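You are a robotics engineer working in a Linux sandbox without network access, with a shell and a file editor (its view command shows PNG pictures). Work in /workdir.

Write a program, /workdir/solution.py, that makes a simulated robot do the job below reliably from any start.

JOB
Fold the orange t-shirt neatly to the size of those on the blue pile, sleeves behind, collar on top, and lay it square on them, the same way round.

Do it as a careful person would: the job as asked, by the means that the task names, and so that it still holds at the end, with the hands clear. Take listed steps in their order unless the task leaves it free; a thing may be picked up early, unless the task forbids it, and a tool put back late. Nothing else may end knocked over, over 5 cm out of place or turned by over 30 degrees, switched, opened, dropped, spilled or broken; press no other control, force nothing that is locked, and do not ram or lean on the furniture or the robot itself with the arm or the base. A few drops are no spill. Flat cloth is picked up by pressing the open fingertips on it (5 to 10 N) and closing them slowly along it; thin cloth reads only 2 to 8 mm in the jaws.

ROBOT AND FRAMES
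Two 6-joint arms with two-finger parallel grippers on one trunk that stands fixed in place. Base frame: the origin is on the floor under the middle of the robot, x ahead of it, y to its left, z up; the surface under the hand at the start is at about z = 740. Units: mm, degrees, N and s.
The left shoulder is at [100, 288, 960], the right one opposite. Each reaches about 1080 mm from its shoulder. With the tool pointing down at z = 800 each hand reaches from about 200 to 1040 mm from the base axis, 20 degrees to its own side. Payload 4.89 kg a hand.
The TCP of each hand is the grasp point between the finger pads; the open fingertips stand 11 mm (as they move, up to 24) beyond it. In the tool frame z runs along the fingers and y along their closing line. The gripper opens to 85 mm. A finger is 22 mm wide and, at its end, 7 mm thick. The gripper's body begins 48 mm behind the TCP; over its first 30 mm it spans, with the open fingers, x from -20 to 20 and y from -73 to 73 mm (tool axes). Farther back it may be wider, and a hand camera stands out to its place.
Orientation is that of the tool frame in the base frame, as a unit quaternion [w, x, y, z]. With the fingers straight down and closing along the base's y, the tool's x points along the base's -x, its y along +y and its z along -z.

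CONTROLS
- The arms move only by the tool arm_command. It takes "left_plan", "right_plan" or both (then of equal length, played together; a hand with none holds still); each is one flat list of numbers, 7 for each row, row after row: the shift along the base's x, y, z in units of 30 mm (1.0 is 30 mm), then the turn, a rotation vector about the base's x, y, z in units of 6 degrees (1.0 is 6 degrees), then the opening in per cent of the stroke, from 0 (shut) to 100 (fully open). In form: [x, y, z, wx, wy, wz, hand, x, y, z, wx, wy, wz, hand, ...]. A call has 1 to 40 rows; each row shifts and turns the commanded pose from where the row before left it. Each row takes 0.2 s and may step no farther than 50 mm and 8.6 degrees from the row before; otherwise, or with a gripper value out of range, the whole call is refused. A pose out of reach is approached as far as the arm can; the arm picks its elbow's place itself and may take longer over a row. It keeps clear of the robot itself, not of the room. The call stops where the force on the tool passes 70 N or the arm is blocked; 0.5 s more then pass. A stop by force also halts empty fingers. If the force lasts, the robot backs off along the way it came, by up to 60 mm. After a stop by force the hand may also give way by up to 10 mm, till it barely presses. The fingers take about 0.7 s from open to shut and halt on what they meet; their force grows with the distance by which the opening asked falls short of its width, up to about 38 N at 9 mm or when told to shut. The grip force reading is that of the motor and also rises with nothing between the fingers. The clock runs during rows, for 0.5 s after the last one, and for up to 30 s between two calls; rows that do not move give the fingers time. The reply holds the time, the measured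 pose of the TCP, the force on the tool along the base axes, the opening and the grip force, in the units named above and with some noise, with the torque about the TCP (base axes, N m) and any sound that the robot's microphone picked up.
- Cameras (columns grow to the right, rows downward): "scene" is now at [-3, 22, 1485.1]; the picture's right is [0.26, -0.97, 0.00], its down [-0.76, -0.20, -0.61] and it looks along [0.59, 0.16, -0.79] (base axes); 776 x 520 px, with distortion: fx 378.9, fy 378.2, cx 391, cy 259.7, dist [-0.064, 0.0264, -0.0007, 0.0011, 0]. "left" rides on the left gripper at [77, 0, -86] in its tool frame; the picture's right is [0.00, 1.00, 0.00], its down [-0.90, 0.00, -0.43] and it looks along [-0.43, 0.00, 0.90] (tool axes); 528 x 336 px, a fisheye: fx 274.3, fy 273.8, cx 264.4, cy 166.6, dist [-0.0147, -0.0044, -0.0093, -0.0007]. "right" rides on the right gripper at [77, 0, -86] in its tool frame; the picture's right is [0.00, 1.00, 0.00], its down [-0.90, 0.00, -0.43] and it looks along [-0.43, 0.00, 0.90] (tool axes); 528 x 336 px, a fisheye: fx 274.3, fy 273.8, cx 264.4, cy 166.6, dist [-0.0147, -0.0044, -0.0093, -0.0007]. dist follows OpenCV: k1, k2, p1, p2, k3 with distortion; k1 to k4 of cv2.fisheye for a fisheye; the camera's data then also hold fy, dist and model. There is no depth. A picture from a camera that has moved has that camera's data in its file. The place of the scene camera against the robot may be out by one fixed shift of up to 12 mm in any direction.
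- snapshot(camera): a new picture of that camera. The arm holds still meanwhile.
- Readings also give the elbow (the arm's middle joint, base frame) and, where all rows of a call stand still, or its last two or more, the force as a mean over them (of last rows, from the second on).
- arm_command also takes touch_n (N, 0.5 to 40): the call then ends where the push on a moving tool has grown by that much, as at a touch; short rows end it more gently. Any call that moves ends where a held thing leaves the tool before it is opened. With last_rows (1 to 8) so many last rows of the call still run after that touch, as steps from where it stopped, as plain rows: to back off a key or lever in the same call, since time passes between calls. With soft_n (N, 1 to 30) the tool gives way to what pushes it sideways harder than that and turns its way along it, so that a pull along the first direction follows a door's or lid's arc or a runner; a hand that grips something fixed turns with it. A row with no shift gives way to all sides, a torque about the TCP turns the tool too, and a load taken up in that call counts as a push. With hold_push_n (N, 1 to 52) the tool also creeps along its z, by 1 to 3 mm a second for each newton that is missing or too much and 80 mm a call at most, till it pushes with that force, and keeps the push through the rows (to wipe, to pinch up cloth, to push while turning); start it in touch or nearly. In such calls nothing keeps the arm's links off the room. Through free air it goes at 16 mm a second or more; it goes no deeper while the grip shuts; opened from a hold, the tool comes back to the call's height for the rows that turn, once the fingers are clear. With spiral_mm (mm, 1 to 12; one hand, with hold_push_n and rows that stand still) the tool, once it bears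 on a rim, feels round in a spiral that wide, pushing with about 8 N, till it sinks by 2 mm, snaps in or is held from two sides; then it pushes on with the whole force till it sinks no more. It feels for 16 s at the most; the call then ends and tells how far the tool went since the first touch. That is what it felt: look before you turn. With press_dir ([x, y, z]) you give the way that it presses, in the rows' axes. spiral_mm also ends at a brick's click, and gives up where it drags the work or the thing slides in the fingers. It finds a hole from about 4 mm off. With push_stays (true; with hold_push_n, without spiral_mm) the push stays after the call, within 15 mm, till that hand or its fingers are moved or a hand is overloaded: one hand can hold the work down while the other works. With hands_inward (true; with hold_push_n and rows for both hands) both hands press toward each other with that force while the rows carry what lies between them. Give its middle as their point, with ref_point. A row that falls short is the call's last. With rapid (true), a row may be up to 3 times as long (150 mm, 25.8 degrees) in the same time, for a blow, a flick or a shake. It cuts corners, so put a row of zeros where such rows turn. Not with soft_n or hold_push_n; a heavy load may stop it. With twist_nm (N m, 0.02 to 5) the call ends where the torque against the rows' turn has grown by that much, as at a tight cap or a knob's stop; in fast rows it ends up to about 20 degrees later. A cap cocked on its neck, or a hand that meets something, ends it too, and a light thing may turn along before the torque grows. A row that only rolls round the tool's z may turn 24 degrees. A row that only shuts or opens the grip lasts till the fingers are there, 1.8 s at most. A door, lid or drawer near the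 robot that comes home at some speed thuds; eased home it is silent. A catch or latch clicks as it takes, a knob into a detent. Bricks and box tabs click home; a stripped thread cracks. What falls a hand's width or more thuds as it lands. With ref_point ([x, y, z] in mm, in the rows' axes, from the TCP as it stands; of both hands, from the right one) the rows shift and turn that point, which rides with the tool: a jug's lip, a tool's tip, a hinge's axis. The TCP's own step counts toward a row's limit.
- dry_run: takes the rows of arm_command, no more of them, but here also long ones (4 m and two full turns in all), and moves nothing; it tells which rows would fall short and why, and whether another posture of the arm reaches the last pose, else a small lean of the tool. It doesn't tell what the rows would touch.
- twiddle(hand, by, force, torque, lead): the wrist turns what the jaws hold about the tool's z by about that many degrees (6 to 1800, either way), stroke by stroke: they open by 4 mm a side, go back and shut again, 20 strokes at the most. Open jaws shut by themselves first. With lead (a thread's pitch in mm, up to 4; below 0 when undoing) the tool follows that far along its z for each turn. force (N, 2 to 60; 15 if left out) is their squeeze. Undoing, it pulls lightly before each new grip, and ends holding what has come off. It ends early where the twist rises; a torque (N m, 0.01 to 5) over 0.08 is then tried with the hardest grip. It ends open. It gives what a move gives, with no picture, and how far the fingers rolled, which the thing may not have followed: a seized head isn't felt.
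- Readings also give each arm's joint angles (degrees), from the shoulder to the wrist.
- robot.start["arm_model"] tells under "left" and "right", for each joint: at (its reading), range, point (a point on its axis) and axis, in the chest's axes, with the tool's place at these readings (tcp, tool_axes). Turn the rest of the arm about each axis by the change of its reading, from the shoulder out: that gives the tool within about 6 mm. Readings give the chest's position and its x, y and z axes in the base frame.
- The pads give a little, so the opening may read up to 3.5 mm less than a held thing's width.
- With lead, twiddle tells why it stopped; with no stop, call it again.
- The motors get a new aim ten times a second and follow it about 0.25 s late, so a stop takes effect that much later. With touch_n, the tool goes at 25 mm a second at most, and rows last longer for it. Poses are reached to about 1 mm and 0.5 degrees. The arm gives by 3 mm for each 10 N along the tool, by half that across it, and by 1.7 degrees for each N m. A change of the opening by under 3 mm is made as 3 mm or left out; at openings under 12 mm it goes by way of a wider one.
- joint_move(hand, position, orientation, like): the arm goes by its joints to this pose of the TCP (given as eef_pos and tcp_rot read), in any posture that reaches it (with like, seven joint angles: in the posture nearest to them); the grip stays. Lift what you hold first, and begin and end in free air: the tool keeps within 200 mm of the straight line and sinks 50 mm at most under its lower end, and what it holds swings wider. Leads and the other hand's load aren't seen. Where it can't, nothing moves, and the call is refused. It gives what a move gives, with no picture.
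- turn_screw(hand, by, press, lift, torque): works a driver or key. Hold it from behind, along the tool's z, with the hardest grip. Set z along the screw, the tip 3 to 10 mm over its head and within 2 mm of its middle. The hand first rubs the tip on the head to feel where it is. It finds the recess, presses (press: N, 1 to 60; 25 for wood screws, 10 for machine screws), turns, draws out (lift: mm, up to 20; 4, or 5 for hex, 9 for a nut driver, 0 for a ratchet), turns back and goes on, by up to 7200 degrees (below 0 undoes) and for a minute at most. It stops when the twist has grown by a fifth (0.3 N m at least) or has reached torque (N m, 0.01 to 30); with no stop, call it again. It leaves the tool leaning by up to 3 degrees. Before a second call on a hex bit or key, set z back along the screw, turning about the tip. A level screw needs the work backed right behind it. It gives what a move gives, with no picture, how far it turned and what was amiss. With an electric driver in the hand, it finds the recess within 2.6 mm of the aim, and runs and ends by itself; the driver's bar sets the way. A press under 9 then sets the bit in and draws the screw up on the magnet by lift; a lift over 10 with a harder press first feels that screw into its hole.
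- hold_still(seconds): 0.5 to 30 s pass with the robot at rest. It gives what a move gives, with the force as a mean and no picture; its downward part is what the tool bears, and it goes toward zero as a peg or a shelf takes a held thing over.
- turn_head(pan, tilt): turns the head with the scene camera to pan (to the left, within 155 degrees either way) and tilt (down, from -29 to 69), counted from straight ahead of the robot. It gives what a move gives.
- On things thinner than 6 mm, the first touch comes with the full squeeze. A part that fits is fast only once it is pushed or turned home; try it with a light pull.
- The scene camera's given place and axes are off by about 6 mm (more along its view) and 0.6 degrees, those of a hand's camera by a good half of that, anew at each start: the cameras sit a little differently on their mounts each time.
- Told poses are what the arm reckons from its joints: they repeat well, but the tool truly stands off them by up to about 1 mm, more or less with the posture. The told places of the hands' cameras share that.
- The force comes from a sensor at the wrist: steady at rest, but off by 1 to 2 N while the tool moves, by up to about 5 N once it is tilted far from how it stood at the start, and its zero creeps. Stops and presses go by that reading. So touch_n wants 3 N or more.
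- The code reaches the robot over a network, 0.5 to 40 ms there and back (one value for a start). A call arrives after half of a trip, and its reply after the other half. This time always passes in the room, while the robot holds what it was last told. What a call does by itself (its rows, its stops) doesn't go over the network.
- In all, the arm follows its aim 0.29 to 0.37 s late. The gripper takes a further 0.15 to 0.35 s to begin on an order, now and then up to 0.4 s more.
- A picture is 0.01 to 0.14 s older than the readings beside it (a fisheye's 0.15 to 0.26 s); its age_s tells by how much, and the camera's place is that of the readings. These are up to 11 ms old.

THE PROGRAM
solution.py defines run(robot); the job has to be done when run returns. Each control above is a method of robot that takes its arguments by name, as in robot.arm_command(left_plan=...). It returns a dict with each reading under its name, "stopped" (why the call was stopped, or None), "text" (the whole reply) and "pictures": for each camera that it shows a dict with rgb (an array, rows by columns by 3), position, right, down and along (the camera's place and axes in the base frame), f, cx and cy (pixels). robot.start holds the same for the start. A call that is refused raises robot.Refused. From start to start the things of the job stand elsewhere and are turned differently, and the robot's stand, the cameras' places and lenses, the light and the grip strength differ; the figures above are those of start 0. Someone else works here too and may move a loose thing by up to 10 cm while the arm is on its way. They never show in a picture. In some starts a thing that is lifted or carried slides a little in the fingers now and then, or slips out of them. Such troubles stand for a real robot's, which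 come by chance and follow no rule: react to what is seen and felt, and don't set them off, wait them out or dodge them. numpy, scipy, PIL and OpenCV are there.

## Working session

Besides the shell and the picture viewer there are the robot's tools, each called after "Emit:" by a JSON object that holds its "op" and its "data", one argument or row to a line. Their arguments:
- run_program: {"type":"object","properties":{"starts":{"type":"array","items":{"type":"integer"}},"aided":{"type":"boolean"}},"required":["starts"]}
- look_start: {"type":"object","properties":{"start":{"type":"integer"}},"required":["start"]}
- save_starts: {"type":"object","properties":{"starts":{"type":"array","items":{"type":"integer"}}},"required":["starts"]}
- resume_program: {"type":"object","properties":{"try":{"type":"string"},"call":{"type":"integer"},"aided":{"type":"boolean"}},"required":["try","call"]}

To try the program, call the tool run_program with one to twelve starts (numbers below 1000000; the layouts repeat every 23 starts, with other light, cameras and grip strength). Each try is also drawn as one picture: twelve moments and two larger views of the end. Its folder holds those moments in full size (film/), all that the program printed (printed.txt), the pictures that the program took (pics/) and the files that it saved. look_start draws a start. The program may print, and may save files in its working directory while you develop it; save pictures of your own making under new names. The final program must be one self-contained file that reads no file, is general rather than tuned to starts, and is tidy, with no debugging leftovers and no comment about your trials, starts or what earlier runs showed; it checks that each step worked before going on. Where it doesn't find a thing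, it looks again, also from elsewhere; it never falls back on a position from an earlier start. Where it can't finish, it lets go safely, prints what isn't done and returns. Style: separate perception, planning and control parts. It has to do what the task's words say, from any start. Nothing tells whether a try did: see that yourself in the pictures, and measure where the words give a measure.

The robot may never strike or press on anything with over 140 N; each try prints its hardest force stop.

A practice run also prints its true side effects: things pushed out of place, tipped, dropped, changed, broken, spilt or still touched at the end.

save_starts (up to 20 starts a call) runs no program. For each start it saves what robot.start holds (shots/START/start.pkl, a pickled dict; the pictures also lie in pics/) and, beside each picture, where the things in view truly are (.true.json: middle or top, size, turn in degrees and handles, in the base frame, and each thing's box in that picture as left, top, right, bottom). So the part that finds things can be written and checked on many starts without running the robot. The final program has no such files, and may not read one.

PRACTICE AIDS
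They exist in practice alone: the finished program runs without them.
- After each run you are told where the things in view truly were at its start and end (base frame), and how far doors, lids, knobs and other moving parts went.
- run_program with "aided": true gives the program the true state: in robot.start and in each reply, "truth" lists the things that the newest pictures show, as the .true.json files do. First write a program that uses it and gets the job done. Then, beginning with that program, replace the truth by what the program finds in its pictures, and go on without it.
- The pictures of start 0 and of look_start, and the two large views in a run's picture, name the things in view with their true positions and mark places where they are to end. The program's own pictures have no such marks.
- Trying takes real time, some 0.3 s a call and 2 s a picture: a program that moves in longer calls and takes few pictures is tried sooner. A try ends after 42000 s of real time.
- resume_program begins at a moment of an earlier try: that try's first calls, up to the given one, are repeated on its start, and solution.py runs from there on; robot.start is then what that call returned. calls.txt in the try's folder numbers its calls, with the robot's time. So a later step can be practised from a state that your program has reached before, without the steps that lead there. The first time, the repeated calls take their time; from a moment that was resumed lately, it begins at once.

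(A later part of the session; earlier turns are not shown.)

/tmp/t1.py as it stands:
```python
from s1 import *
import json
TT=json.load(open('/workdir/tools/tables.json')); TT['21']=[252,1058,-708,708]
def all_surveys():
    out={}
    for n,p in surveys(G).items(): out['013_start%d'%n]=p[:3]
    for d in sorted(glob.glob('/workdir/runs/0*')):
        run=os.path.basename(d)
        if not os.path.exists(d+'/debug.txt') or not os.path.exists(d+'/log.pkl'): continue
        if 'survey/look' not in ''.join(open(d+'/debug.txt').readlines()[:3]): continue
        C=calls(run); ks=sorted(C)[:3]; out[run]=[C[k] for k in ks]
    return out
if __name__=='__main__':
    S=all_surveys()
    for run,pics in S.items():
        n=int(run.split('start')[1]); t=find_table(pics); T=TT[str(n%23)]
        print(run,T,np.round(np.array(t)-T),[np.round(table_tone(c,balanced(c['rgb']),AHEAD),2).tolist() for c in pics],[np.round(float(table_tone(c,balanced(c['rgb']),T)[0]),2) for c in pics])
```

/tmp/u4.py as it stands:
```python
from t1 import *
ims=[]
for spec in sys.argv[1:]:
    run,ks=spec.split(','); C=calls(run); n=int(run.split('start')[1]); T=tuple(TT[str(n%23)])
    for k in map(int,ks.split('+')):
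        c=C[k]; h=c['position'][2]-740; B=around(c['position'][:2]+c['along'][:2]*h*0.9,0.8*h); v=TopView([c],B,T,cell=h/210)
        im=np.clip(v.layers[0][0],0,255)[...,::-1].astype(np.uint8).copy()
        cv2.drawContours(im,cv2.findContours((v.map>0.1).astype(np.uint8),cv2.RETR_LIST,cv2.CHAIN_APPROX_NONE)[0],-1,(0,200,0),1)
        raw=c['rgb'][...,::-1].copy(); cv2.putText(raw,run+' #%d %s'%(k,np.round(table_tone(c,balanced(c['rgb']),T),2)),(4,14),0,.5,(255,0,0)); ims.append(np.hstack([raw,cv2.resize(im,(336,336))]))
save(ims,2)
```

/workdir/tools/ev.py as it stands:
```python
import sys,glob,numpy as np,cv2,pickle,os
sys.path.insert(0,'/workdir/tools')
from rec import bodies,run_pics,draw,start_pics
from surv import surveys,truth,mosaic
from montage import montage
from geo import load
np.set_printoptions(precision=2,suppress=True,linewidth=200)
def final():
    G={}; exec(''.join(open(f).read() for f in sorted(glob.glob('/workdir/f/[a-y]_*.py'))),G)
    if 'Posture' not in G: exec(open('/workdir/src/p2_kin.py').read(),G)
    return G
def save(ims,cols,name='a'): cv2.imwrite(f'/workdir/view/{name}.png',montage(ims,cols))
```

Emit:
{"op": "run_program", "data": {
  "starts": [16,123,125,1009,1032,140,142,145,149,151,157,159],
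  "aided": true
}}

```text
start 16: the program ran to its end; ended at 362 s after 242 calls; force stops 0; side effects: none; picture: runs/036_start16/film.png
truly, at the start (base frame, mm): orange t-shirt middle [527.0, 16.0, 770.0], its own corners (two of the hem, then the upper outer ends) [[446.0, 17.0, 742.0], [522.0, -15.0, 745.0], [535.0, -70.0, 741.0], [452.0, 90.0, 741.0]], the middle of its top edge [629.0, 15.0, 749.0], 17% lying open; folded t-shirt middle [592.0, -249.0, 771.0], turned -118.0 degrees; folded t-shirt middle [586.0, -250.0, 750.0], turned -120.0 degrees
truly, at the end (base frame, mm): orange t-shirt middle [574.0, -246.0, 794.0], its own corners (two of the hem, then the upper outer ends) [[714.0, -265.0, 793.0], [639.0, -325.0, 787.0], [557.0, -303.0, 785.0], [618.0, -245.0, 784.0]], the middle of its top edge [690.0, -299.0, 789.0], 27% lying open; folded t-shirt middle [592.0, -249.0, 771.0], turned -118.0 degrees; folded t-shirt middle [586.0, -250.0, 750.0], turned -120.0 degrees
#104 The shirt measures 239 by 247 mm and lies within 18 mm of the pile's edges.
#107 Setback: the shirt does not lie square on the pile.
#145 Setback: the shirt did not open out.
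#238 The shirt measures 234 by 214 mm and lies within 8 mm of the pile's edges.

start 123: the program ran to its end; ended at 164 s after 115 calls; force stops 0; side effects: none; picture: runs/036_start123/film.png
truly, at the start (base frame, mm): orange t-shirt middle [794.0, -61.0, 770.0], its own corners (two of the hem, then the upper outer ends) [[875.0, -66.0, 742.0], [800.0, -31.0, 745.0], [789.0, 25.0, 741.0], [866.0, -138.0, 741.0]], the middle of its top edge [693.0, -57.0, 749.0], 18% lying open; folded t-shirt middle [787.0, 313.0, 771.0], turned 89.0 degrees
truly, at the end (base frame, mm): orange t-shirt middle [789.0, 311.0, 793.0], its own corners (two of the hem, then the upper outer ends) [[688.0, 276.0, 783.0], [670.0, 366.0, 793.0], [787.0, 363.0, 782.0], [787.0, 304.0, 782.0]], the middle of its top edge [668.0, 327.0, 795.0], 28% lying open; folded t-shirt middle [779.0, 306.0, 771.0], turned 90.0 degrees; folded t-shirt middle [779.0, 316.0, 750.0], turned 87.0 degrees
#107 The shirt measures 230 by 218 mm and lies within 11 mm of the pile's edges.

start 125: the program ran to its end; ended at 151 s after 106 calls; force stops 0; side effects: none; picture: runs/036_start125/film.png
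truly, at the start (base frame, mm): orange t-shirt middle [762.0, -169.0, 770.0], its own corners (two of the hem, then the upper outer ends) [[835.0, -201.0, 742.0], [777.0, -142.0, 745.0], [787.0, -86.0, 741.0], [802.0, -266.0, 741.0]], the middle of its top edge [668.0, -129.0, 749.0], 18% lying open; folded t-shirt middle [744.0, 139.0, 771.0], turned 118.0 degrees; folded t-shirt middle [742.0, 147.0, 750.0], turned 116.0 degrees
truly, at the end (base frame, mm): orange t-shirt middle [766.0, 141.0, 791.0], its own corners (two of the hem, then the upper outer ends) [[687.0, 43.0, 783.0], [653.0, 120.0, 789.0], [733.0, 197.0, 782.0], [802.0, 108.0, 786.0]], the middle of its top edge [652.0, 89.0, 795.0], 30% lying open
#102 The shirt measures 238 by 222 mm and lies within 10 mm of the pile's edges.

start 1009: the program ran to its end; ended at 166 s after 113 calls; force stops 0; side effects: none; picture: runs/036_start1009/film.png
truly, at the start (base frame, mm): orange t-shirt middle [757.0, 75.0, 770.0], its own corners (two of the hem, then the upper outer ends) [[830.0, 42.0, 742.0], [772.0, 102.0, 745.0], [783.0, 158.0, 741.0], [796.0, -22.0, 741.0]], the middle of its top edge [663.0, 116.0, 749.0], 18% lying open; folded t-shirt middle [699.0, 477.0, 771.0], turned 107.0 degrees; folded t-shirt middle [697.0, 479.0, 750.0], turned 104.0 degrees
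truly, at the end (base frame, mm): orange t-shirt middle [707.0, 476.0, 794.0], its own corners (two of the hem, then the upper outer ends) [[620.0, 389.0, 789.0], [603.0, 473.0, 784.0], [667.0, 486.0, 782.0], [728.0, 444.0, 788.0]], the middle of its top edge [585.0, 447.0, 792.0], 28% lying open; folded t-shirt middle [692.0, 471.0, 771.0], turned 107.0 degrees; folded t-shirt middle [681.0, 473.0, 750.0], turned 106.0 degrees
#105 The shirt measures 239 by 212 mm and lies within 4 mm of the pile's edges.

start 1032: the program ran to its end; ended at 296 s after 192 calls; force stops 0; side effects: none; picture: runs/036_start1032/film.png
truly, at the start (base frame, mm): orange t-shirt middle [757.0, 75.0, 770.0], its own corners (two of the hem, then the upper outer ends) [[830.0, 42.0, 742.0], [772.0, 102.0, 745.0], [783.0, 158.0, 741.0], [796.0, -22.0, 741.0]], the middle of its top edge [663.0, 116.0, 749.0], 18% lying open; folded t-shirt middle [699.0, 477.0, 771.0], turned 107.0 degrees; folded t-shirt middle [697.0, 479.0, 750.0], turned 104.0 degrees
truly, at the end (base frame, mm): orange t-shirt middle [718.0, -45.0, 748.0], its own corners (two of the hem, then the upper outer ends) [[550.0, 108.0, 742.0], [830.0, 247.0, 751.0], [578.0, -11.0, 742.0], [651.0, -255.0, 741.0]], the middle of its top edge [749.0, -228.0, 742.0], 53% lying open
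#22 Setback: the shirt hung doubled.
#47 Setback: the shirt did not open out.
#73 Setback: the shirt did not open out.
#98 Setback: the shirt did not open out.
#124 Setback: the shirt did not open out.
#150 Setback: the shirt did not open out.
#165 Setback: the shirt hung doubled.
#192 Setback: the shirt did not open out.
#192 cut

start 140: the program ran to its end; ended at 146 s after 104 calls; force stops 0; side effects: none; picture: runs/036_start140/film.png
truly, at the start (base frame, mm): orange t-shirt middle [762.0, -20.0, 770.0], its own corners (two of the hem, then the upper outer ends) [[682.0, -29.0, 742.0], [762.0, -51.0, 745.0], [782.0, -104.0, 741.0], [678.0, 43.0, 741.0]], the middle of its top edge [863.0, -7.0, 749.0], 18% lying open; folded t-shirt middle [819.0, -331.0, 771.0], turned -64.0 degrees; folded t-shirt middle [821.0, -339.0, 750.0], turned -67.0 degrees
truly, at the end (base frame, mm): orange t-shirt middle [803.0, -340.0, 792.0], its own corners (two of the hem, then the upper outer ends) [[872.0, -278.0, 783.0], [949.0, -356.0, 783.0], [844.0, -375.0, 782.0], [754.0, -310.0, 782.0]], the middle of its top edge [911.0, -272.0, 794.0], 30% lying open
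#100 The shirt measures 237 by 225 mm and lies within 10 mm of the pile's edges.

start 142: the program ran to its end; ended at 186 s after 121 calls; force stops 0; side effects: none; picture: runs/036_start142/film.png
truly, at the start (base frame, mm): orange t-shirt middle [778.0, -47.0, 770.0], its own corners (two of the hem, then the upper outer ends) [[699.0, -37.0, 742.0], [771.0, -77.0, 745.0], [777.0, -134.0, 741.0], [712.0, 34.0, 741.0]], the middle of its top edge [880.0, -59.0, 749.0], 18% lying open; folded t-shirt middle [853.0, -417.0, 771.0], turned -111.0 degrees
truly, at the end (base frame, mm): orange t-shirt middle [832.0, -403.0, 794.0], its own corners (two of the hem, then the upper outer ends) [[969.0, -384.0, 775.0], [923.0, -460.0, 786.0], [834.0, -443.0, 786.0], [833.0, -397.0, 789.0]], the middle of its top edge [958.0, -426.0, 790.0], 28% lying open
#109 The shirt measures 245 by 215 mm and lies within 2 mm of the pile's edges.

start 145: the program ran to its end; ended at 166 s after 114 calls; force stops 0; side effects: none; picture: runs/036_start145/film.png
truly, at the start (base frame, mm): orange t-shirt middle [820.0, -34.0, 770.0], its own corners (two of the hem, then the upper outer ends) [[899.0, -47.0, 742.0], [828.0, -4.0, 745.0], [823.0, 52.0, 741.0], [883.0, -117.0, 741.0]], the middle of its top edge [719.0, -19.0, 749.0], 18% lying open; folded t-shirt middle [719.0, 351.0, 771.0], turned 89.0 degrees; folded t-shirt middle [722.0, 361.0, 750.0], turned 86.0 degrees
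truly, at the end (base frame, mm): orange t-shirt middle [745.0, 349.0, 793.0], its own corners (two of the hem, then the upper outer ends) [[654.0, 295.0, 783.0], [645.0, 381.0, 786.0], [705.0, 444.0, 783.0], [749.0, 343.0, 782.0]], the middle of its top edge [616.0, 342.0, 787.0], 28% lying open; folded t-shirt middle [730.0, 346.0, 771.0], turned 90.0 degrees; folded t-shirt middle [731.0, 351.0, 750.0], turned 88.0 degrees
#106 The shirt measures 238 by 220 mm and lies within 6 mm of the pile's edges.

start 149: the program ran to its end; ended at 166 s after 114 calls; force stops 0; side effects: none; picture: runs/036_start149/film.png
truly, at the start (base frame, mm): orange t-shirt middle [662.0, 57.0, 770.0], its own corners (two of the hem, then the upper outer ends) [[591.0, 93.0, 742.0], [645.0, 31.0, 745.0], [633.0, -24.0, 741.0], [627.0, 156.0, 741.0]], the middle of its top edge [754.0, 12.0, 749.0], 18% lying open; folded t-shirt middle [717.0, -384.0, 771.0], turned -87.0 degrees; folded t-shirt middle [717.0, -391.0, 750.0], turned -90.0 degrees
truly, at the end (base frame, mm): orange t-shirt middle [701.0, -382.0, 793.0], its own corners (two of the hem, then the upper outer ends) [[816.0, -316.0, 796.0], [823.0, -420.0, 782.0], [735.0, -486.0, 767.0], [699.0, -348.0, 787.0]], the middle of its top edge [824.0, -372.0, 795.0], 29% lying open; folded t-shirt middle [702.0, -374.0, 771.0], turned -87.0 degrees; folded t-shirt middle [703.0, -376.0, 750.0], turned -89.0 degrees
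#106 The shirt measures 239 by 224 mm and lies within 9 mm of the pile's edges.

start 151: the program ran to its end; ended at 155 s after 111 calls; force stops 0; side effects: none; picture: runs/036_start151/film.png
truly, at the start (base frame, mm): orange t-shirt middle [591.0, -59.0, 770.0], its own corners (two of the hem, then the upper outer ends) [[513.0, -41.0, 742.0], [581.0, -88.0, 745.0], [582.0, -145.0, 741.0], [533.0, 28.0, 741.0]], the middle of its top edge [691.0, -80.0, 749.0], 18% lying open; folded t-shirt middle [720.0, -325.0, 771.0], turned -92.0 degrees; folded t-shirt middle [718.0, -336.0, 750.0], turned -94.0 degrees
truly, at the end (base frame, mm): orange t-shirt middle [709.0, -329.0, 791.0], its own corners (two of the hem, then the upper outer ends) [[828.0, -322.0, 781.0], [823.0, -384.0, 782.0], [721.0, -406.0, 782.0], [730.0, -306.0, 782.0]], the middle of its top edge [832.0, -342.0, 789.0], 30% lying open; folded t-shirt middle [708.0, -322.0, 771.0], turned -93.0 degrees; folded t-shirt middle [706.0, -333.0, 750.0], turned -96.0 degrees
#107 The shirt measures 239 by 231 mm and lies within 14 mm of the pile's edges.

start 157: the program ran to its end; ended at 314 s after 210 calls; force stops 0; side effects: none; picture: runs/036_start157/film.png
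truly, at the start (base frame, mm): orange t-shirt middle [843.0, 155.0, 770.0], its own corners (two of the hem, then the upper outer ends) [[777.0, 201.0, 742.0], [822.0, 132.0, 745.0], [801.0, 79.0, 741.0], [822.0, 258.0, 741.0]], the middle of its top edge [926.0, 97.0, 749.0], 18% lying open; folded t-shirt middle [838.0, -280.0, 771.0], turned -89.0 degrees; folded t-shirt middle [836.0, -289.0, 750.0], turned -92.0 degrees
truly, at the end (base frame, mm): orange t-shirt middle [822.0, -274.0, 793.0], its own corners (two of the hem, then the upper outer ends) [[951.0, -209.0, 790.0], [936.0, -314.0, 783.0], [822.0, -349.0, 782.0], [854.0, -263.0, 794.0]], the middle of its top edge [939.0, -287.0, 791.0], 28% lying open
#32 Setback: the shirt did not open out.
#58 Setback: the shirt did not open out.
#73 Setback: the shirt hung doubled.
#100 Setback: the shirt did not open out.
#202 The shirt measures 245 by 217 mm and lies within 2 mm of the pile's edges.

start 159: the program ran to its end; ended at 344 s after 230 calls; force stops 0; side effects: none; picture: runs/036_start159/film.png
truly, at the start (base frame, mm): orange t-shirt middle [808.0, 14.0, 770.0], its own corners (two of the hem, then the upper outer ends) [[888.0, 5.0, 742.0], [815.0, 44.0, 745.0], [808.0, 101.0, 741.0], [876.0, -66.0, 741.0]], the middle of its top edge [707.0, 24.0, 749.0], 18% lying open; folded t-shirt middle [842.0, 268.0, 771.0], turned 97.0 degrees; folded t-shirt middle [840.0, 271.0, 750.0], turned 94.0 degrees
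truly, at the end (base frame, mm): orange t-shirt middle [869.0, 292.0, 792.0], its own corners (two of the hem, then the upper outer ends) [[781.0, 209.0, 783.0], [749.0, 306.0, 789.0], [834.0, 351.0, 782.0], [882.0, 269.0, 782.0]], the middle of its top edge [749.0, 250.0, 791.0], 29% lying open
#33 Setback: the shirt did not open out.
#72 Setback: the cloth's edge is not where it was.
#121 Setback: the shirt lies face up.
#222 The shirt measures 238 by 223 mm and lies within 9 mm of the pile's edges.
```

```bash
cd /workdir; for r in 1032 157 159 16; do echo == $r; grep -E ">>>|find_sleeves|trailing|truth" runs/036_start$r/debug.txt | grep -B3 ">>>" | cut -c1-200; done; cat tools/show.py
```

```text
== 1032
      truth [[830,42,742],[772,102,745],[783,158,741],[796,-22,741]] neck [663.0, 116.0, 749.0] top 828.0
      truth [[830,42,742],[772,102,745],[783,158,741],[796,-22,741]] neck [663.0, 116.0, 749.0] top 827.0
      truth [[670,-92,745],[614,-166,759],[519,-69,763],[565,-266,741]] neck [479.0, -215.0, 760.0] top 807.0
>>> Setback: the shirt hung doubled.
--
      truth [[719,228,748],[523,56,742],[775,-251,772],[673,253,741]] neck [632.0, -20.0, 742.0] top 785.0
      find_sleeves None
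      find_trailing_corner [516.5,53.5]
>>> Setback: the shirt did not open out.
--
      truth [[520,-21,751],[678,-250,742],[547,-224,742],[779,239,746]] neck [579.0, 56.0, 742.0] top 773.0
      find_sleeves None
      find_trailing_corner [518.5,-26.5]
>>> Setback: the shirt did not open out.
--
      truth [[774,-237,752],[505,-149,745],[576,239,741],[641,92,753]] neck [725.0, 217.0, 745.0] top 776.0
      find_sleeves None
      find_trailing_corner [504.5,-142.5]
>>> Setback: the shirt did not open out.
--
      truth [[760,-268,741],[572,-113,746],[692,230,749],[607,15,742]] neck [805.0, 203.0, 755.0] top 784.0
      find_sleeves None
      find_trailing_corner [532.5,-78.5]
>>> Setback: the shirt did not open out.
--
      truth [[512,-72,742],[775,-266,762],[536,-1,743],[624,263,748]] neck [701.0, 225.0, 746.0] top 770.0
      find_sleeves None
      find_trailing_corner [510.5,-72.5]
>>> Setback: the shirt did not open out.
      truth [[512,-72,742],[773,-274,755],[536,-1,743],[624,263,748]] neck [700.0, 225.0, 746.0] top 764.0
      truth [[585,-346,744],[666,-68,742],[522,-359,741],[531,-105,741]] neck [502.0, -80.0, 759.0] top 812.0
>>> Setback: the shirt hung doubled.
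--
      truth [[550,108,742],[829,247,751],[578,-11,742],[651,-255,741]] neck [750.0, -229.0, 741.0] top 772.0
      find_sleeves None
      find_trailing_corner [544.5,77.5]
>>> Setback: the shirt did not open out.
>>> cut
== 157
      truth [[900,149,751],[706,-86,749],[683,-117,746],[678,325,749]] neck [817.0, 115.0, 746.0] top 782.0
      find_sleeves None
      find_trailing_corner [903.5,161.5]
>>> Setback: the shirt did not open out.
--
      truth [[677,400,755],[908,174,742],[795,-135,741],[914,118,741]] neck [757.0, -112.0, 742.0] top 765.0
      find_sleeves None
      find_trailing_corner [913.5,167.5]
>>> Setback: the shirt did not open out.
      truth [[664,394,746],[908,174,742],[795,-135,741],[914,118,741]] neck [757.0, -112.0, 742.0] top 765.0
      truth [[811,246,742],[784,447,742],[876,155,741],[792,444,744]] neck [820.0, 209.0, 745.0] top 799.0
>>> Setback: the shirt hung doubled.
--
      truth [[705,-119,747],[845,3,751],[756,356,741],[963,116,745]] neck [778.0, 333.0, 749.0] top 778.0
      find_sleeves None
      find_trailing_corner [961.5,111.5]
>>> Setback: the shirt did not open out.
--
      truth [[965,-67,811],[963,-161,822],[929,-210,881],[962,-94,900]] neck [982.0, -142.0, 815.0] top 1051.0
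      truth [[968,-67,811],[967,-161,821],[932,-210,880],[965,-96,900]] neck [986.0, -142.0, 815.0] top 1051.0
      truth [[948,-57,790],[942,-163,783],[832,-208,782],[856,-119,794]] neck [943.0, -136.0, 791.0] top 813.0
>>> The shirt measures 245 by 217 mm and lies within 2 mm of the pile's edges.
== 159
      truth [[601,-149,742],[802,80,742],[448,-43,745],[746,-366,741]] neck [527.0, -313.0, 742.0] top 781.0
      find_sleeves None
      find_trailing_corner [447.5,-83.5]
>>> Setback: the shirt did not open out.
--
      truth [[784,124,748],[559,-118,756],[713,-378,748],[477,-90,742]] neck [596.0, -342.0, 742.0] top 775.0
      find_sleeves {l:([471.4,-84.1],[-0.8,0.5]),r:([773.9,-372.8],[-0.0,-1.0])}
      truth [[772,-14,742],[687,-320,744],[422,-364,741],[411,84,743]] neck [520.0, -170.0, 742.0] top 783.0
>>> Setback: the cloth's edge is not where it was.
--
      truth [[792,97,758],[618,-137,742],[764,-398,746],[453,-61,743]] neck [562.0, -324.0, 742.0] top 781.0
      truth [[728,24,742],[732,-311,752],[431,-371,741],[445,100,745]] neck [532.0, -165.0, 742.0] top 788.0
      truth [[492,27,894],[526,-298,899],[625,-381,747],[589,132,743]] neck [694.0, -126.0, 745.0] top 914.0
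>>> Setback: the shirt lies face up.
--
      truth [[602,154,824],[558,262,816],[589,249,885],[563,212,916]] neck [562.0, 190.0, 804.0] top 1052.0
      truth [[605,155,825],[561,263,816],[591,249,886],[564,212,916]] neck [565.0, 191.0, 804.0] top 1052.0
      truth [[642,159,783],[608,255,789],[692,302,782],[742,221,782]] neck [609.0, 200.0, 790.0] top 816.0
>>> The shirt measures 238 by 223 mm and lies within 9 mm of the pile's edges.
== 16
      truth [[722,-303,819],[679,-378,815],[652,-349,878],[724,-270,886]] neck [728.0, -353.0, 805.0] top 1047.0
      truth [[724,-304,819],[681,-379,815],[653,-350,878],[726,-271,886]] neck [731.0, -355.0, 805.0] top 1047.0
      truth [[697,-283,783],[653,-362,783],[566,-326,783],[632,-210,789]] neck [675.0, -334.0, 796.0] top 817.0
>>> The shirt measures 239 by 247 mm and lies within 18 mm of the pile's edges.
>>> Setback: the shirt does not lie square on the pile.
--
      truth [[660,233,742],[441,397,741],[510,450,747],[430,-2,748]] neck [458.0, 255.0, 742.0] top 787.0
      find_sleeves None
      find_trailing_corner [670.5,225.5]
>>> Setback: the shirt did not open out.
--
      truth [[734,-268,809],[690,-352,842],[666,-337,894],[718,-303,889]] neck [734.0, -323.0, 809.0] top 1058.0
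      truth [[734,-267,809],[691,-352,842],[666,-338,893],[718,-302,889]] neck [735.0, -323.0, 809.0] top 1058.0
      truth [[714,-265,793],[639,-325,787],[557,-303,785],[618,-245,784]] neck [690.0, -299.0, 789.0] top 813.0
>>> The shirt measures 234 by 214 mm and lies within 8 mm of the pile's edges.
"""show.py run call... [-c cols] [-w width]: montage of a run's pictures; call numbers as in debug.txt (k-th call), or 'all'"""
import sys,glob,pickle; sys.path.insert(0,'/workdir/tools')
from ev import *
a=sys.argv[1:]; cols=int(a.pop(a.index('-c')+1)) if '-c' in a else 3; w=int(a.pop(a.index('-w')+1)) if '-w' in a else 528
a=[x for x in a if x[0]!='-']; ims=[]
for x in a:
    if '_' in x and 'start' in x:
        run=x; fs=sorted(glob.glob(f'/workdir/runs/{run}/pics/*.png'),key=lambda f:int(os.path.basename(f).split('_')[0]))
        log=pickle.load(open(f'/workdir/runs/{run}/log.pkl','rb')); 
        first=0 if 'time_s' in log[0] and open(f'/workdir/runs/{run}/solution.py').read().count('resume driver') else 1
        ks=[i+first for i,l in enumerate(log) if 'snap' in l]; table=dict(zip(ks,fs[len(fs)-len(ks):])); continue
    for k in (ks if x=='all' else [k for k in ks if int(x.split(':')[0])<=k<=int(x.split(':')[-1])]):
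        f=table[k]; im=cv2.imread(f); im=cv2.resize(im,(w,w*336//528),interpolation=cv2.INTER_CUBIC)
        cv2.putText(im,run+' #%d '%k+os.path.basename(f)[:-4],(4,14),0,.5,(255,0,0)); ims.append(im)
save(ims,cols)
```

```bash
cd /workdir; grep -vE "seam_depth" runs/036_start1032/debug.txt | cut -c1-190 | sed -n 1,110p; python3 tools/show.py 036_start1032 12:200 -c 5 -w 400
```

```text
#1 overview/turn_head t1.1 W2  | [586,294,1042] y-0 l0 F[0.3,-0.3,0.1] w85.1 | [524,-197,1051] y-0 l0 F[0.0,0.1,-0.1] w85.1
#2 overview/look t2.4 W6  | [656,330,1156] y-0 l13 F[-0.7,0.0,0.5] w85.1 | [655,-330,1156] y0 l13 F[-0.7,-0.7,-0.1] w85.1
      truth [[830,42,742],[772,102,745],[783,158,741],[796,-22,741]] neck [663.0, 116.0, 749.0] top 828.0
#6 overview/turn_head t3.5 W12  | [656,330,1157] y0 l13 F[-0.3,0.1,-0.1] w85.1 | [656,-330,1156] y0 l13 F[-0.3,-0.4,-0.4] w85.1
#7 overview/look t4.7 W14  | [655,330,1157] y-0 l13 F[-0.8,0.0,-0.2] w85.1 | [655,-329,1156] y0 l13 F[-0.4,-0.3,-0.3] w85.1
      find_table (242,1.05e+03,-602,808)
      find_pile [693.7,478.7]
#11 measure_pile/look t6.3 W22  | [729,479,1036] y0 l13 F[-1.1,-0.2,-0.2] w85.1 | [655,-329,1156] y0 l13 F[-0.4,-0.8,0.0] w85.1
      measure_pile F(699,482,15.7)
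#13 take_corner t8.1 W27  | [520,450,1060] y0 l0 F[0.3,0.1,-0.2] w85.1 | [731,32,1050] y-0 l8 F[0.4,0.3,-0.2] w85.1
#15 take_corner/pinch t10.2 W41  | [520,449,1060] y0 l0 F[0.2,0.2,-0.3] w85.1 | [711,17,822] y89 l0 F[-0.1,0.1,-0.2] w40.0
      truth [[830,42,742],[772,102,745],[783,158,741],[796,-22,741]] neck [663.0, 116.0, 749.0] top 827.0
      aim [711.2,17.5] [-6.9,0.9]
#17 take_corner/pinch t11.9 W115  | [520,449,1060] y0 l0 F[-0.1,0.4,0.0] w85.1 | [708,20,750] y89 l1 F[4.1,-0.8,14.7] w42.5
#18 take_corner/pinch t14.0 W241  | [520,449,1061] y0 l0 F[-0.2,0.5,0.3] w85.1 | [705,19,752] y89 l1 F[-2.4,-0.3,14.6] w5.5
#19 take_opposite_corner/lay_rope t16.7 W356  | [521,450,1060] y-0 l0 F[-0.1,-0.1,0.1] w85.1 | [569,200,1333] y90 l32 F[0.5,1.5,-0.7] w3.3
#20 take_opposite_corner/lay_rope t21.8 W577  | [605,140,1066] y-0 l13 F[-1.0,0.4,-0.3] w85.1 | [570,-331,760] y90 l0 F[-0.1,1.0,1.1] w3.3
      truth [[670,-92,745],[614,-166,759],[519,-69,763],[565,-266,741]] neck [479.0, -215.0, 760.0] top 807.0
#22 take_opposite_corner/release t24.1 W665  | [605,139,1066] y-0 l13 F[-0.9,0.2,-0.3] w85.1 | [570,-343,870] y90 l0 F[0.1,0.2,-0.4] w24.4
>>> Setback: the shirt hung doubled.
#23 overview/turn_head t25.1 W688  | [605,139,1066] y-0 l13 F[-0.7,0.0,-0.2] w85.1 | [570,-343,870] y90 l0 F[0.0,0.3,-0.5] w24.4
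#24 overview/look t27.2 W692  | [655,331,1156] y0 l13 F[-0.9,-0.1,-0.3] w85.1 | [655,-330,1157] y-0 l13 F[-0.2,-0.2,0.1] w84.7
      truth [[671,-89,744],[614,-163,757],[518,-66,759],[565,-266,741]] neck [457.0, -207.0, 744.0] top 805.0
      find_pile [697.0,479.4]
#28 take_corner t29.2 W700  | [520,450,1060] y0 l0 F[0.1,0.0,0.1] w85.1 | [565,-161,1036] y-0 l13 F[0.3,-0.3,-0.1] w84.7
#30 take_corner/pinch t31.3 W706  | [520,450,1060] y0 l0 F[0.5,-0.4,0.2] w85.1 | [521,-83,822] y83 l0 F[-0.2,0.4,0.2] w40.5
      aim [520.2,-83.4] [4.5,7.1]
#32 take_corner/pinch t33.1 W733  | [520,450,1060] y0 l0 F[0.0,0.2,0.3] w85.1 | [524,-77,742] y82 l0 F[0.1,0.3,0.0] w40.5
#33 take_corner/pinch t34.7 W785  | [520,450,1060] y0 l0 F[0.4,0.1,0.3] w85.1 | [525,-76,742] y82 l0 F[1.0,0.1,3.3] w2.9
#34 take_opposite_corner/lay_rope t39.2 W931  | [520,450,1060] y0 l0 F[-0.5,-0.1,-0.1] w85.1 | [569,201,1338] y-90 l33 F[0.3,1.1,-0.6] w2.9
#35 take_opposite_corner/lay_rope t44.6 W1113  | [604,140,1066] y-0 l13 F[-0.4,0.2,-0.2] w85.1 | [570,-331,760] y-90 l0 F[0.1,0.9,0.3] w2.9
      truth [[513,68,742],[616,41,752],[571,-340,778],[616,136,741]] neck [559.0, -96.0, 741.0] top 792.0
#37 take_opposite_corner/pinch t46.6 W1189  | [547,143,822] y-80 l0 F[0.0,0.5,0.2] w40.7 | [570,-331,760] y-90 l0 F[-0.2,0.9,0.1] w2.9
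      aim [546.5,142.8] [-2.9,-4.4]
#39 take_opposite_corner/pinch t49.2 W1299  | [544,138,747] y-80 l0 F[-1.0,-1.0,12.5] w40.7 | [570,-331,760] y-90 l0 F[0.1,0.7,0.3] w2.9
#40 take_opposite_corner/pinch t51.5 W1411  | [544,138,748] y-81 l0 F[-3.1,-0.4,13.4] w4.0 | [570,-331,760] y-90 l0 F[-0.1,0.3,0.3] w2.9
#41 lay/hang t53.7 W1499  | [405,230,1105] y-90 l0 F[0.1,-0.2,-0.8] w4.0 | [405,-229,1110] y-90 l0 F[-0.1,0.7,-0.6] w2.9
#42 hang/tauten t54.6 W1527  | [405,242,1110] y-90 l0 F[-0.4,-1.3,-0.7] w4.0 | [405,-243,1110] y-90 l0 F[0.0,1.4,-0.5] w2.9
#43 take_sleeves/lay t58.1 W1650  | [775,242,754] y-90 l0 F[-1.1,-0.9,1.0] w4.0 | [774,-242,754] y-90 l0 F[-0.2,1.2,0.0] w2.9
#44 take_sleeves/release t60.2 W1730  | [783,251,864] y-90 l0 F[-0.2,0.0,0.0] w24.0 | [774,-242,754] y-90 l0 F[-0.5,0.3,-0.1] w2.9
#45 take_sleeves/look t62.1 W1808  | [620,61,1136] y0 l13 F[-0.7,0.2,0.2] w85.1 | [774,-242,754] y-90 l0 F[-0.6,0.6,-0.1] w2.9
      truth [[719,228,748],[523,56,742],[775,-251,772],[673,253,741]] neck [632.0, -20.0, 742.0] top 785.0
      find_skirt (F(905,-11,182.3),0.134)
      find_sleeves None
#47 take_sleeves/release t64.5 W1852  | [620,60,1137] y0 l13 F[-0.9,0.2,0.2] w85.1 | [783,-251,865] y-90 l0 F[-0.3,0.2,-0.4] w23.5
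      find_trailing_corner [516.5,53.5]
>>> Setback: the shirt did not open out.
#48 overview/turn_head t65.5 W1855  | [620,59,1137] y0 l13 F[-0.9,-0.1,0.1] w85.1 | [783,-251,865] y-90 l0 F[-0.2,0.4,-0.5] w23.5
#49 overview/look t67.4 W1859  | [656,331,1157] y0 l13 F[-0.7,-0.4,-0.1] w85.1 | [655,-330,1156] y-0 l13 F[-0.3,-0.3,-0.2] w85.1
      truth [[719,228,748],[523,56,742],[781,-246,758],[673,253,741]] neck [632.0, -19.0, 742.0] top 772.0
      find_pile [694.1,479.8]
#53 take_corner t70.5 W1869  | [520,450,1060] y-0 l0 F[0.1,0.1,0.2] w85.1 | [636,84,1037] y0 l11 F[-0.1,0.0,0.3] w84.7
#55 take_corner/pinch t73.5 W1876  | [520,450,1060] y-0 l0 F[0.0,-0.1,0.1] w85.1 | [607,17,822] y76 l0 F[0.5,0.1,0.0] w40.5
      aim [606.8,16.4] [21.1,-34.1]
#57 take_corner/pinch t75.5 W1902  | [520,450,1060] y-0 l0 F[-0.2,0.0,0.1] w85.1 | [628,-17,743] y76 l0 F[0.1,-0.2,1.8] w40.5
#58 take_corner/pinch t77.0 W1975  | [520,450,1060] y-0 l0 F[0.1,0.2,0.3] w85.1 | [629,-17,744] y76 l0 F[1.2,-0.2,8.2] w4.0
#59 take_opposite_corner/lay_rope t79.9 W2076  | [520,450,1060] y-0 l0 F[0.0,0.0,0.2] w85.1 | [569,200,1336] y90 l33 F[0.7,1.1,-0.6] w3.5
#60 take_opposite_corner/lay_rope t85.0 W2233  | [606,140,1066] y0 l13 F[-0.5,0.1,0.3] w85.1 | [570,-331,760] y90 l0 F[-0.1,1.4,0.2] w3.5
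      truth [[508,-96,742],[519,-245,742],[535,-185,741],[668,101,741]] neck [531.0, -54.0, 742.0] top 807.0
#62 take_opposite_corner/pinch t87.0 W2307  | [651,90,822] y69 l0 F[-0.6,0.2,0.6] w40.5 | [570,-331,760] y90 l0 F[0.0,1.2,0.1] w3.5
      aim [651.1,89.7] [6.6,1.5]
#64 take_opposite_corner/pinch t88.7 W2374  | [658,91,742] y69 l0 F[-0.5,0.1,1.4] w40.5 | [570,-331,760] y90 l0 F[0.0,0.8,0.0] w3.5
#65 take_opposite_corner/pinch t90.3 W2434  | [658,91,743] y68 l0 F[1.1,-1.3,6.2] w4.4 | [570,-331,760] y90 l0 F[0.0,0.6,-0.2] w3.5
#66 lay/hang t92.6 W2577  | [405,211,1107] y90 l0 F[0.3,-0.1,-0.9] w4.0 | [405,-211,1110] y90 l0 F[0.1,0.3,-0.4] w3.5
#67 hang/tauten t93.7 W2684  | [405,223,1109] y90 l0 F[-0.4,-0.8,-0.7] w4.0 | [405,-222,1109] y90 l0 F[0.0,0.9,-0.6] w3.5
#68 hang/tauten t94.5 W2776  | [405,235,1110] y90 l0 F[-0.3,-1.1,-0.1] w4.0 | [405,-235,1110] y90 l0 F[0.0,1.2,-0.6] w3.5
#69 take_sleeves/lay t98.0 W3147  | [775,236,754] y90 l0 F[-0.6,-0.5,0.1] w4.0 | [775,-235,754] y90 l0 F[-0.7,0.8,-0.3] w3.5
#70 take_sleeves/release t100.2 W3387  | [784,244,864] y90 l0 F[-0.1,0.3,-0.2] w24.0 | [774,-235,754] y90 l0 F[-0.6,0.0,0.0] w3.5
#71 take_sleeves/look t102.0 W3589  | [620,60,1138] y0 l12 F[-0.4,0.2,0.1] w85.1 | [774,-236,754] y90 l0 F[-0.5,0.3,0.3] w3.5
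      truth [[520,-21,751],[678,-250,742],[547,-224,742],[779,239,746]] neck [579.0, 56.0, 742.0] top 773.0
      find_skirt (F(1003,-45,182.3),0.352)
      find_sleeves None
#73 take_sleeves/release t104.4 W3747  | [621,60,1137] y0 l13 F[-1.0,0.3,0.2] w85.1 | [783,-244,864] y90 l0 F[0.0,0.2,-0.2] w23.5
      find_trailing_corner [518.5,-26.5]
>>> Setback: the shirt did not open out.
#74 overview/turn_head t105.4 W3752  | [621,60,1137] y0 l13 F[-0.5,0.2,-0.1] w85.1 | [783,-244,864] y90 l0 F[0.0,0.3,-0.3] w23.5
#75 overview/look t107.3 W3760  | [655,330,1157] y0 l13 F[-0.9,-0.5,0.2] w85.1 | [655,-331,1156] y0 l13 F[-0.5,0.0,0.5] w85.1
      truth [[520,-21,751],[678,-250,742],[547,-224,742],[779,239,746]] neck [579.0, 56.0, 742.0] top 774.0
      find_pile [693.8,479.8]
#79 take_corner t109.5 W3774  | [520,450,1060] y0 l0 F[0.4,0.0,-0.2] w85.1 | [648,31,1036] y-0 l13 F[-0.4,-0.1,-0.1] w85.1
#81 take_corner/pinch t111.5 W3784  | [520,449,1060] y0 l0 F[-0.3,-0.3,-0.2] w85.1 | [539,-39,822] y84 l0 F[0.1,0.5,0.1] w40.0
      aim [538.8,-38.9] [1.2,2.8]
#83 take_corner/pinch t113.3 W3858  | [520,450,1060] y-0 l0 F[0.0,-0.2,-0.1] w85.1 | [541,-36,744] y84 l0 F[-0.7,0.2,3.1] w40.0
#84 take_corner/pinch t114.9 W4041  | [520,450,1060] y0 l0 F[0.1,-0.2,0.2] w85.1 | [542,-36,745] y84 l1 F[1.8,-0.3,8.1] w3.5
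#85 take_opposite_corner/lay_rope t117.8 W4276  | [520,450,1060] y-0 l0 F[-0.1,0.0,-0.1] w85.1 | [568,200,1336] y90 l32 F[0.5,1.2,-1.0] w3.3
#86 take_opposite_corner/lay_rope t122.9 W4515  | [606,140,1066] y-0 l13 F[-1.0,0.2,0.2] w85.1 | [571,-331,761] y90 l0 F[0.2,0.7,0.2] w3.3
      truth [[570,-322,758],[490,-94,742],[618,67,741],[527,23,741]] neck [644.0, 118.0, 751.0] top 787.0
#88 take_opposite_corner/pinch t124.8 W4575  | [565,126,822] y66 l0 F[0.0,-0.4,0.6] w40.7 | [570,-331,760] y90 l0 F[0.2,0.3,0.1] w3.3
      truth [[569,-322,758],[490,-94,742],[618,67,741],[527,23,741]] neck [644.0, 118.0, 751.0] top 787.0
      aim [565.2,125.7] [24.3,21.2]
#90 take_opposite_corner/pinch t126.8 W4641  | [590,146,744] y66 l1 F[-0.7,-0.3,4.3] w40.7 | [570,-331,760] y90 l0 F[0.2,0.6,-0.3] w3.3
#91 take_opposite_corner/pinch t128.4 W4708  | [591,146,744] y66 l0 F[1.4,-0.5,8.6] w2.4 | [570,-331,760] y90 l0 F[0.2,0.7,-0.1] w3.3
#92 lay/hang t130.5 W4775  | [403,234,1106] y90 l1 F[0.3,-0.4,-0.6] w2.4 | [405,-234,1110] y90 l0 F[0.2,0.6,-0.3] w3.3
#93 hang/tauten t131.4 W4800  | [405,246,1111] y90 l0 F[-0.5,-1.0,-0.7] w2.4 | [405,-245,1111] y90 l0 F[0.0,1.5,-0.8] w3.3
#94 take_sleeves/lay t134.9 W4909  | [774,246,754] y90 l0 F[-1.2,-0.5,0.0] w2.4 | [775,-246,754] y90 l0 F[-0.4,0.7,0.4] w3.3
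#95 take_sleeves/release t137.0 W4973  | [783,255,864] y90 l0 F[-0.3,0.1,0.0] w24.4 | [775,-246,754] y90 l0 F[-0.7,0.6,0.6] w3.3
#96 take_sleeves/look t138.9 W5028  | [620,60,1136] y-0 l13 F[-0.5,0.1,-0.4] w85.1 | [775,-246,754] y90 l0 F[-0.2,0.1,0.0] w3.3
      truth [[774,-237,752],[505,-149,745],[576,239,741],[641,92,753]] neck [725.0, 217.0, 745.0] top 776.0
      find_skirt (F(996,-111,167.1),0.286)
      find_sleeves None
#98 take_sleeves/release t141.2 W5087  | [620,60,1136] y-0 l13 F[-0.7,0.0,0.1] w85.1 | [783,-255,864] y90 l0 F[-0.6,0.3,-0.4] w24.4
      find_trailing_corner [504.5,-142.5]
>>> Setback: the shirt did not open out.
#99 overview/turn_head t142.2 W5089  | [620,60,1136] y-0 l13 F[-0.4,-0.2,0.3] w85.1 | [783,-255,864] y90 l0 F[-0.2,0.2,-0.5] w24.4
#100 overview/look t144.1 W5093  | [656,330,1157] y0 l13 F[-0.5,-0.4,0.1] w85.1 | [655,-330,1157] y-0 l13 F[-1.1,-0.2,0.0] w85.1
      truth [[765,-242,757],[505,-149,746],[576,239,741],[641,92,753]] neck [725.0, 217.0, 745.0] top 777.0
      find_pile [693.8,480.4]
#104 take_corner t146.2 W5102  | [520,450,1060] y0 l0 F[0.3,0.1,0.5] w85.1 | [636,-37,1037] y-0 l13 F[-0.1,-0.1,-0.1] w85.1
#106 take_corner/pinch t148.1 W5107  | [520,450,1060] y-0 l0 F[-0.1,-0.4,0.1] w85.1 | [737,-184,822] y67 l0 F[-0.8,0.4,0.2] w40.5
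      aim [737.7,-183.8] [14.8,-41.4]
```

View /workdir/view/a.png

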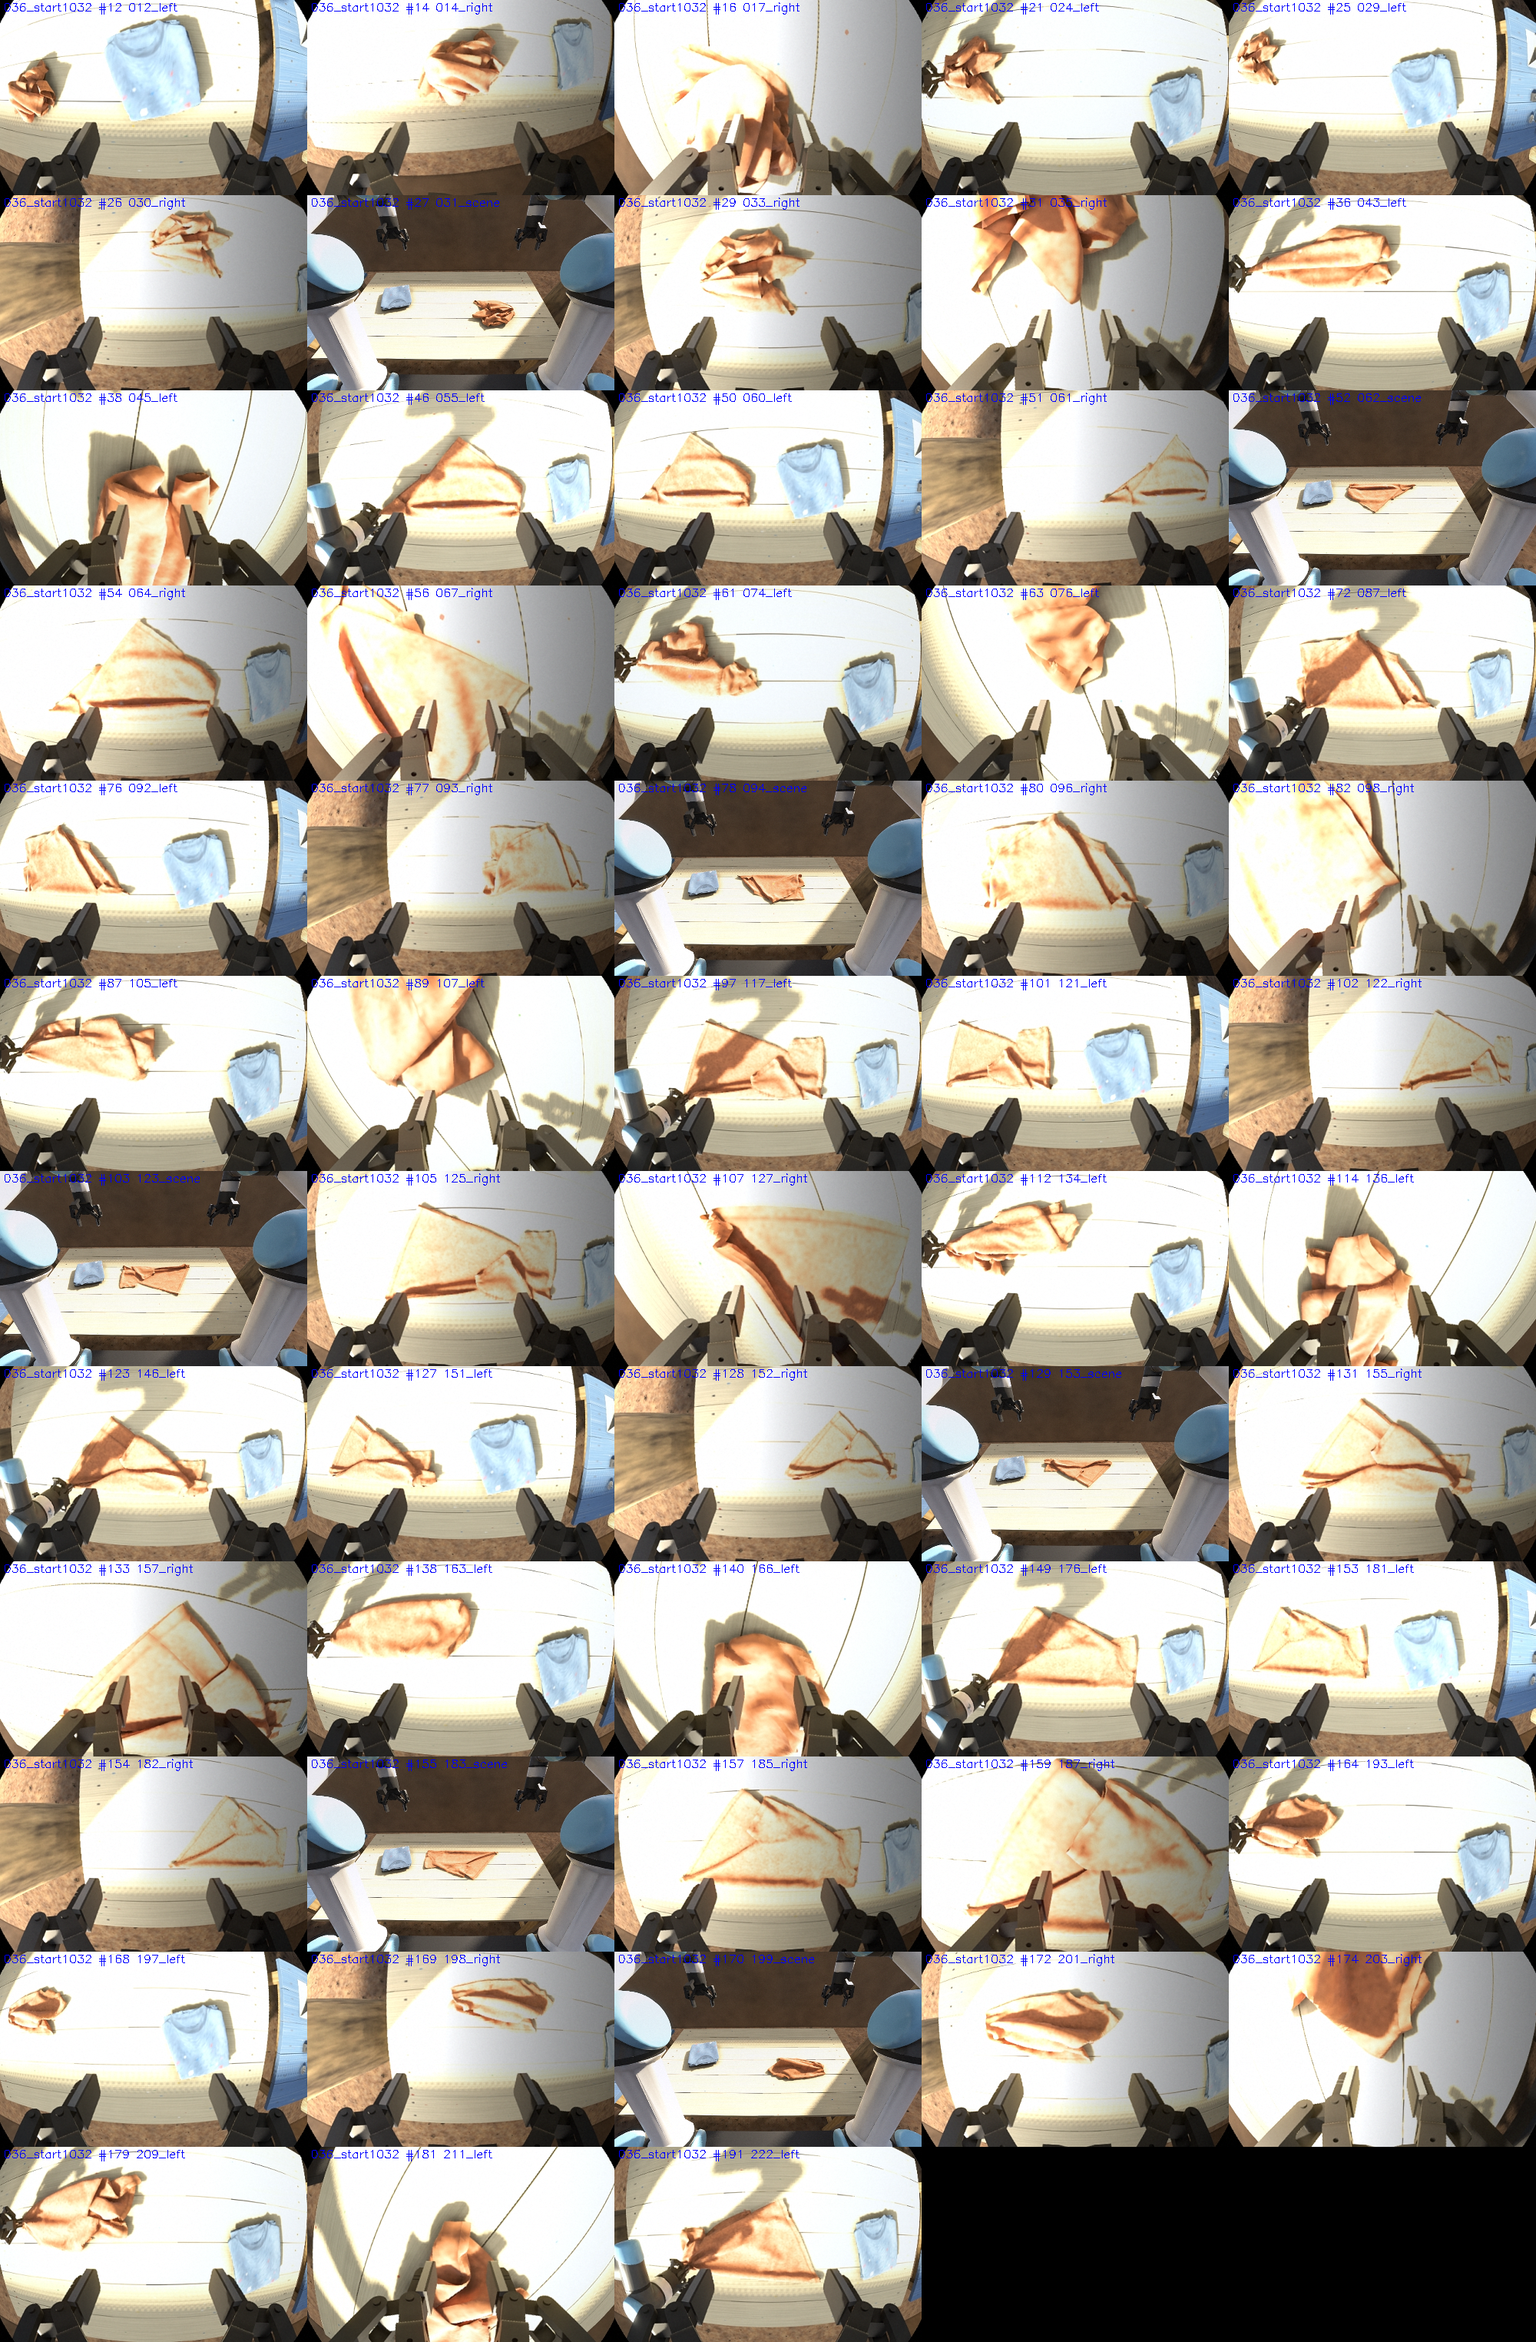

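```bash
cd /tmp; python3 u4.py 036_start1032,14+16+54+56+105+107+131+133+157+159; cp /workdir/view/a.png /workdir/view/b.png; cd /workdir; python3 tools/show.py 036_start157 12:100 -c 5 -w 400
```

```text
(no output)
```

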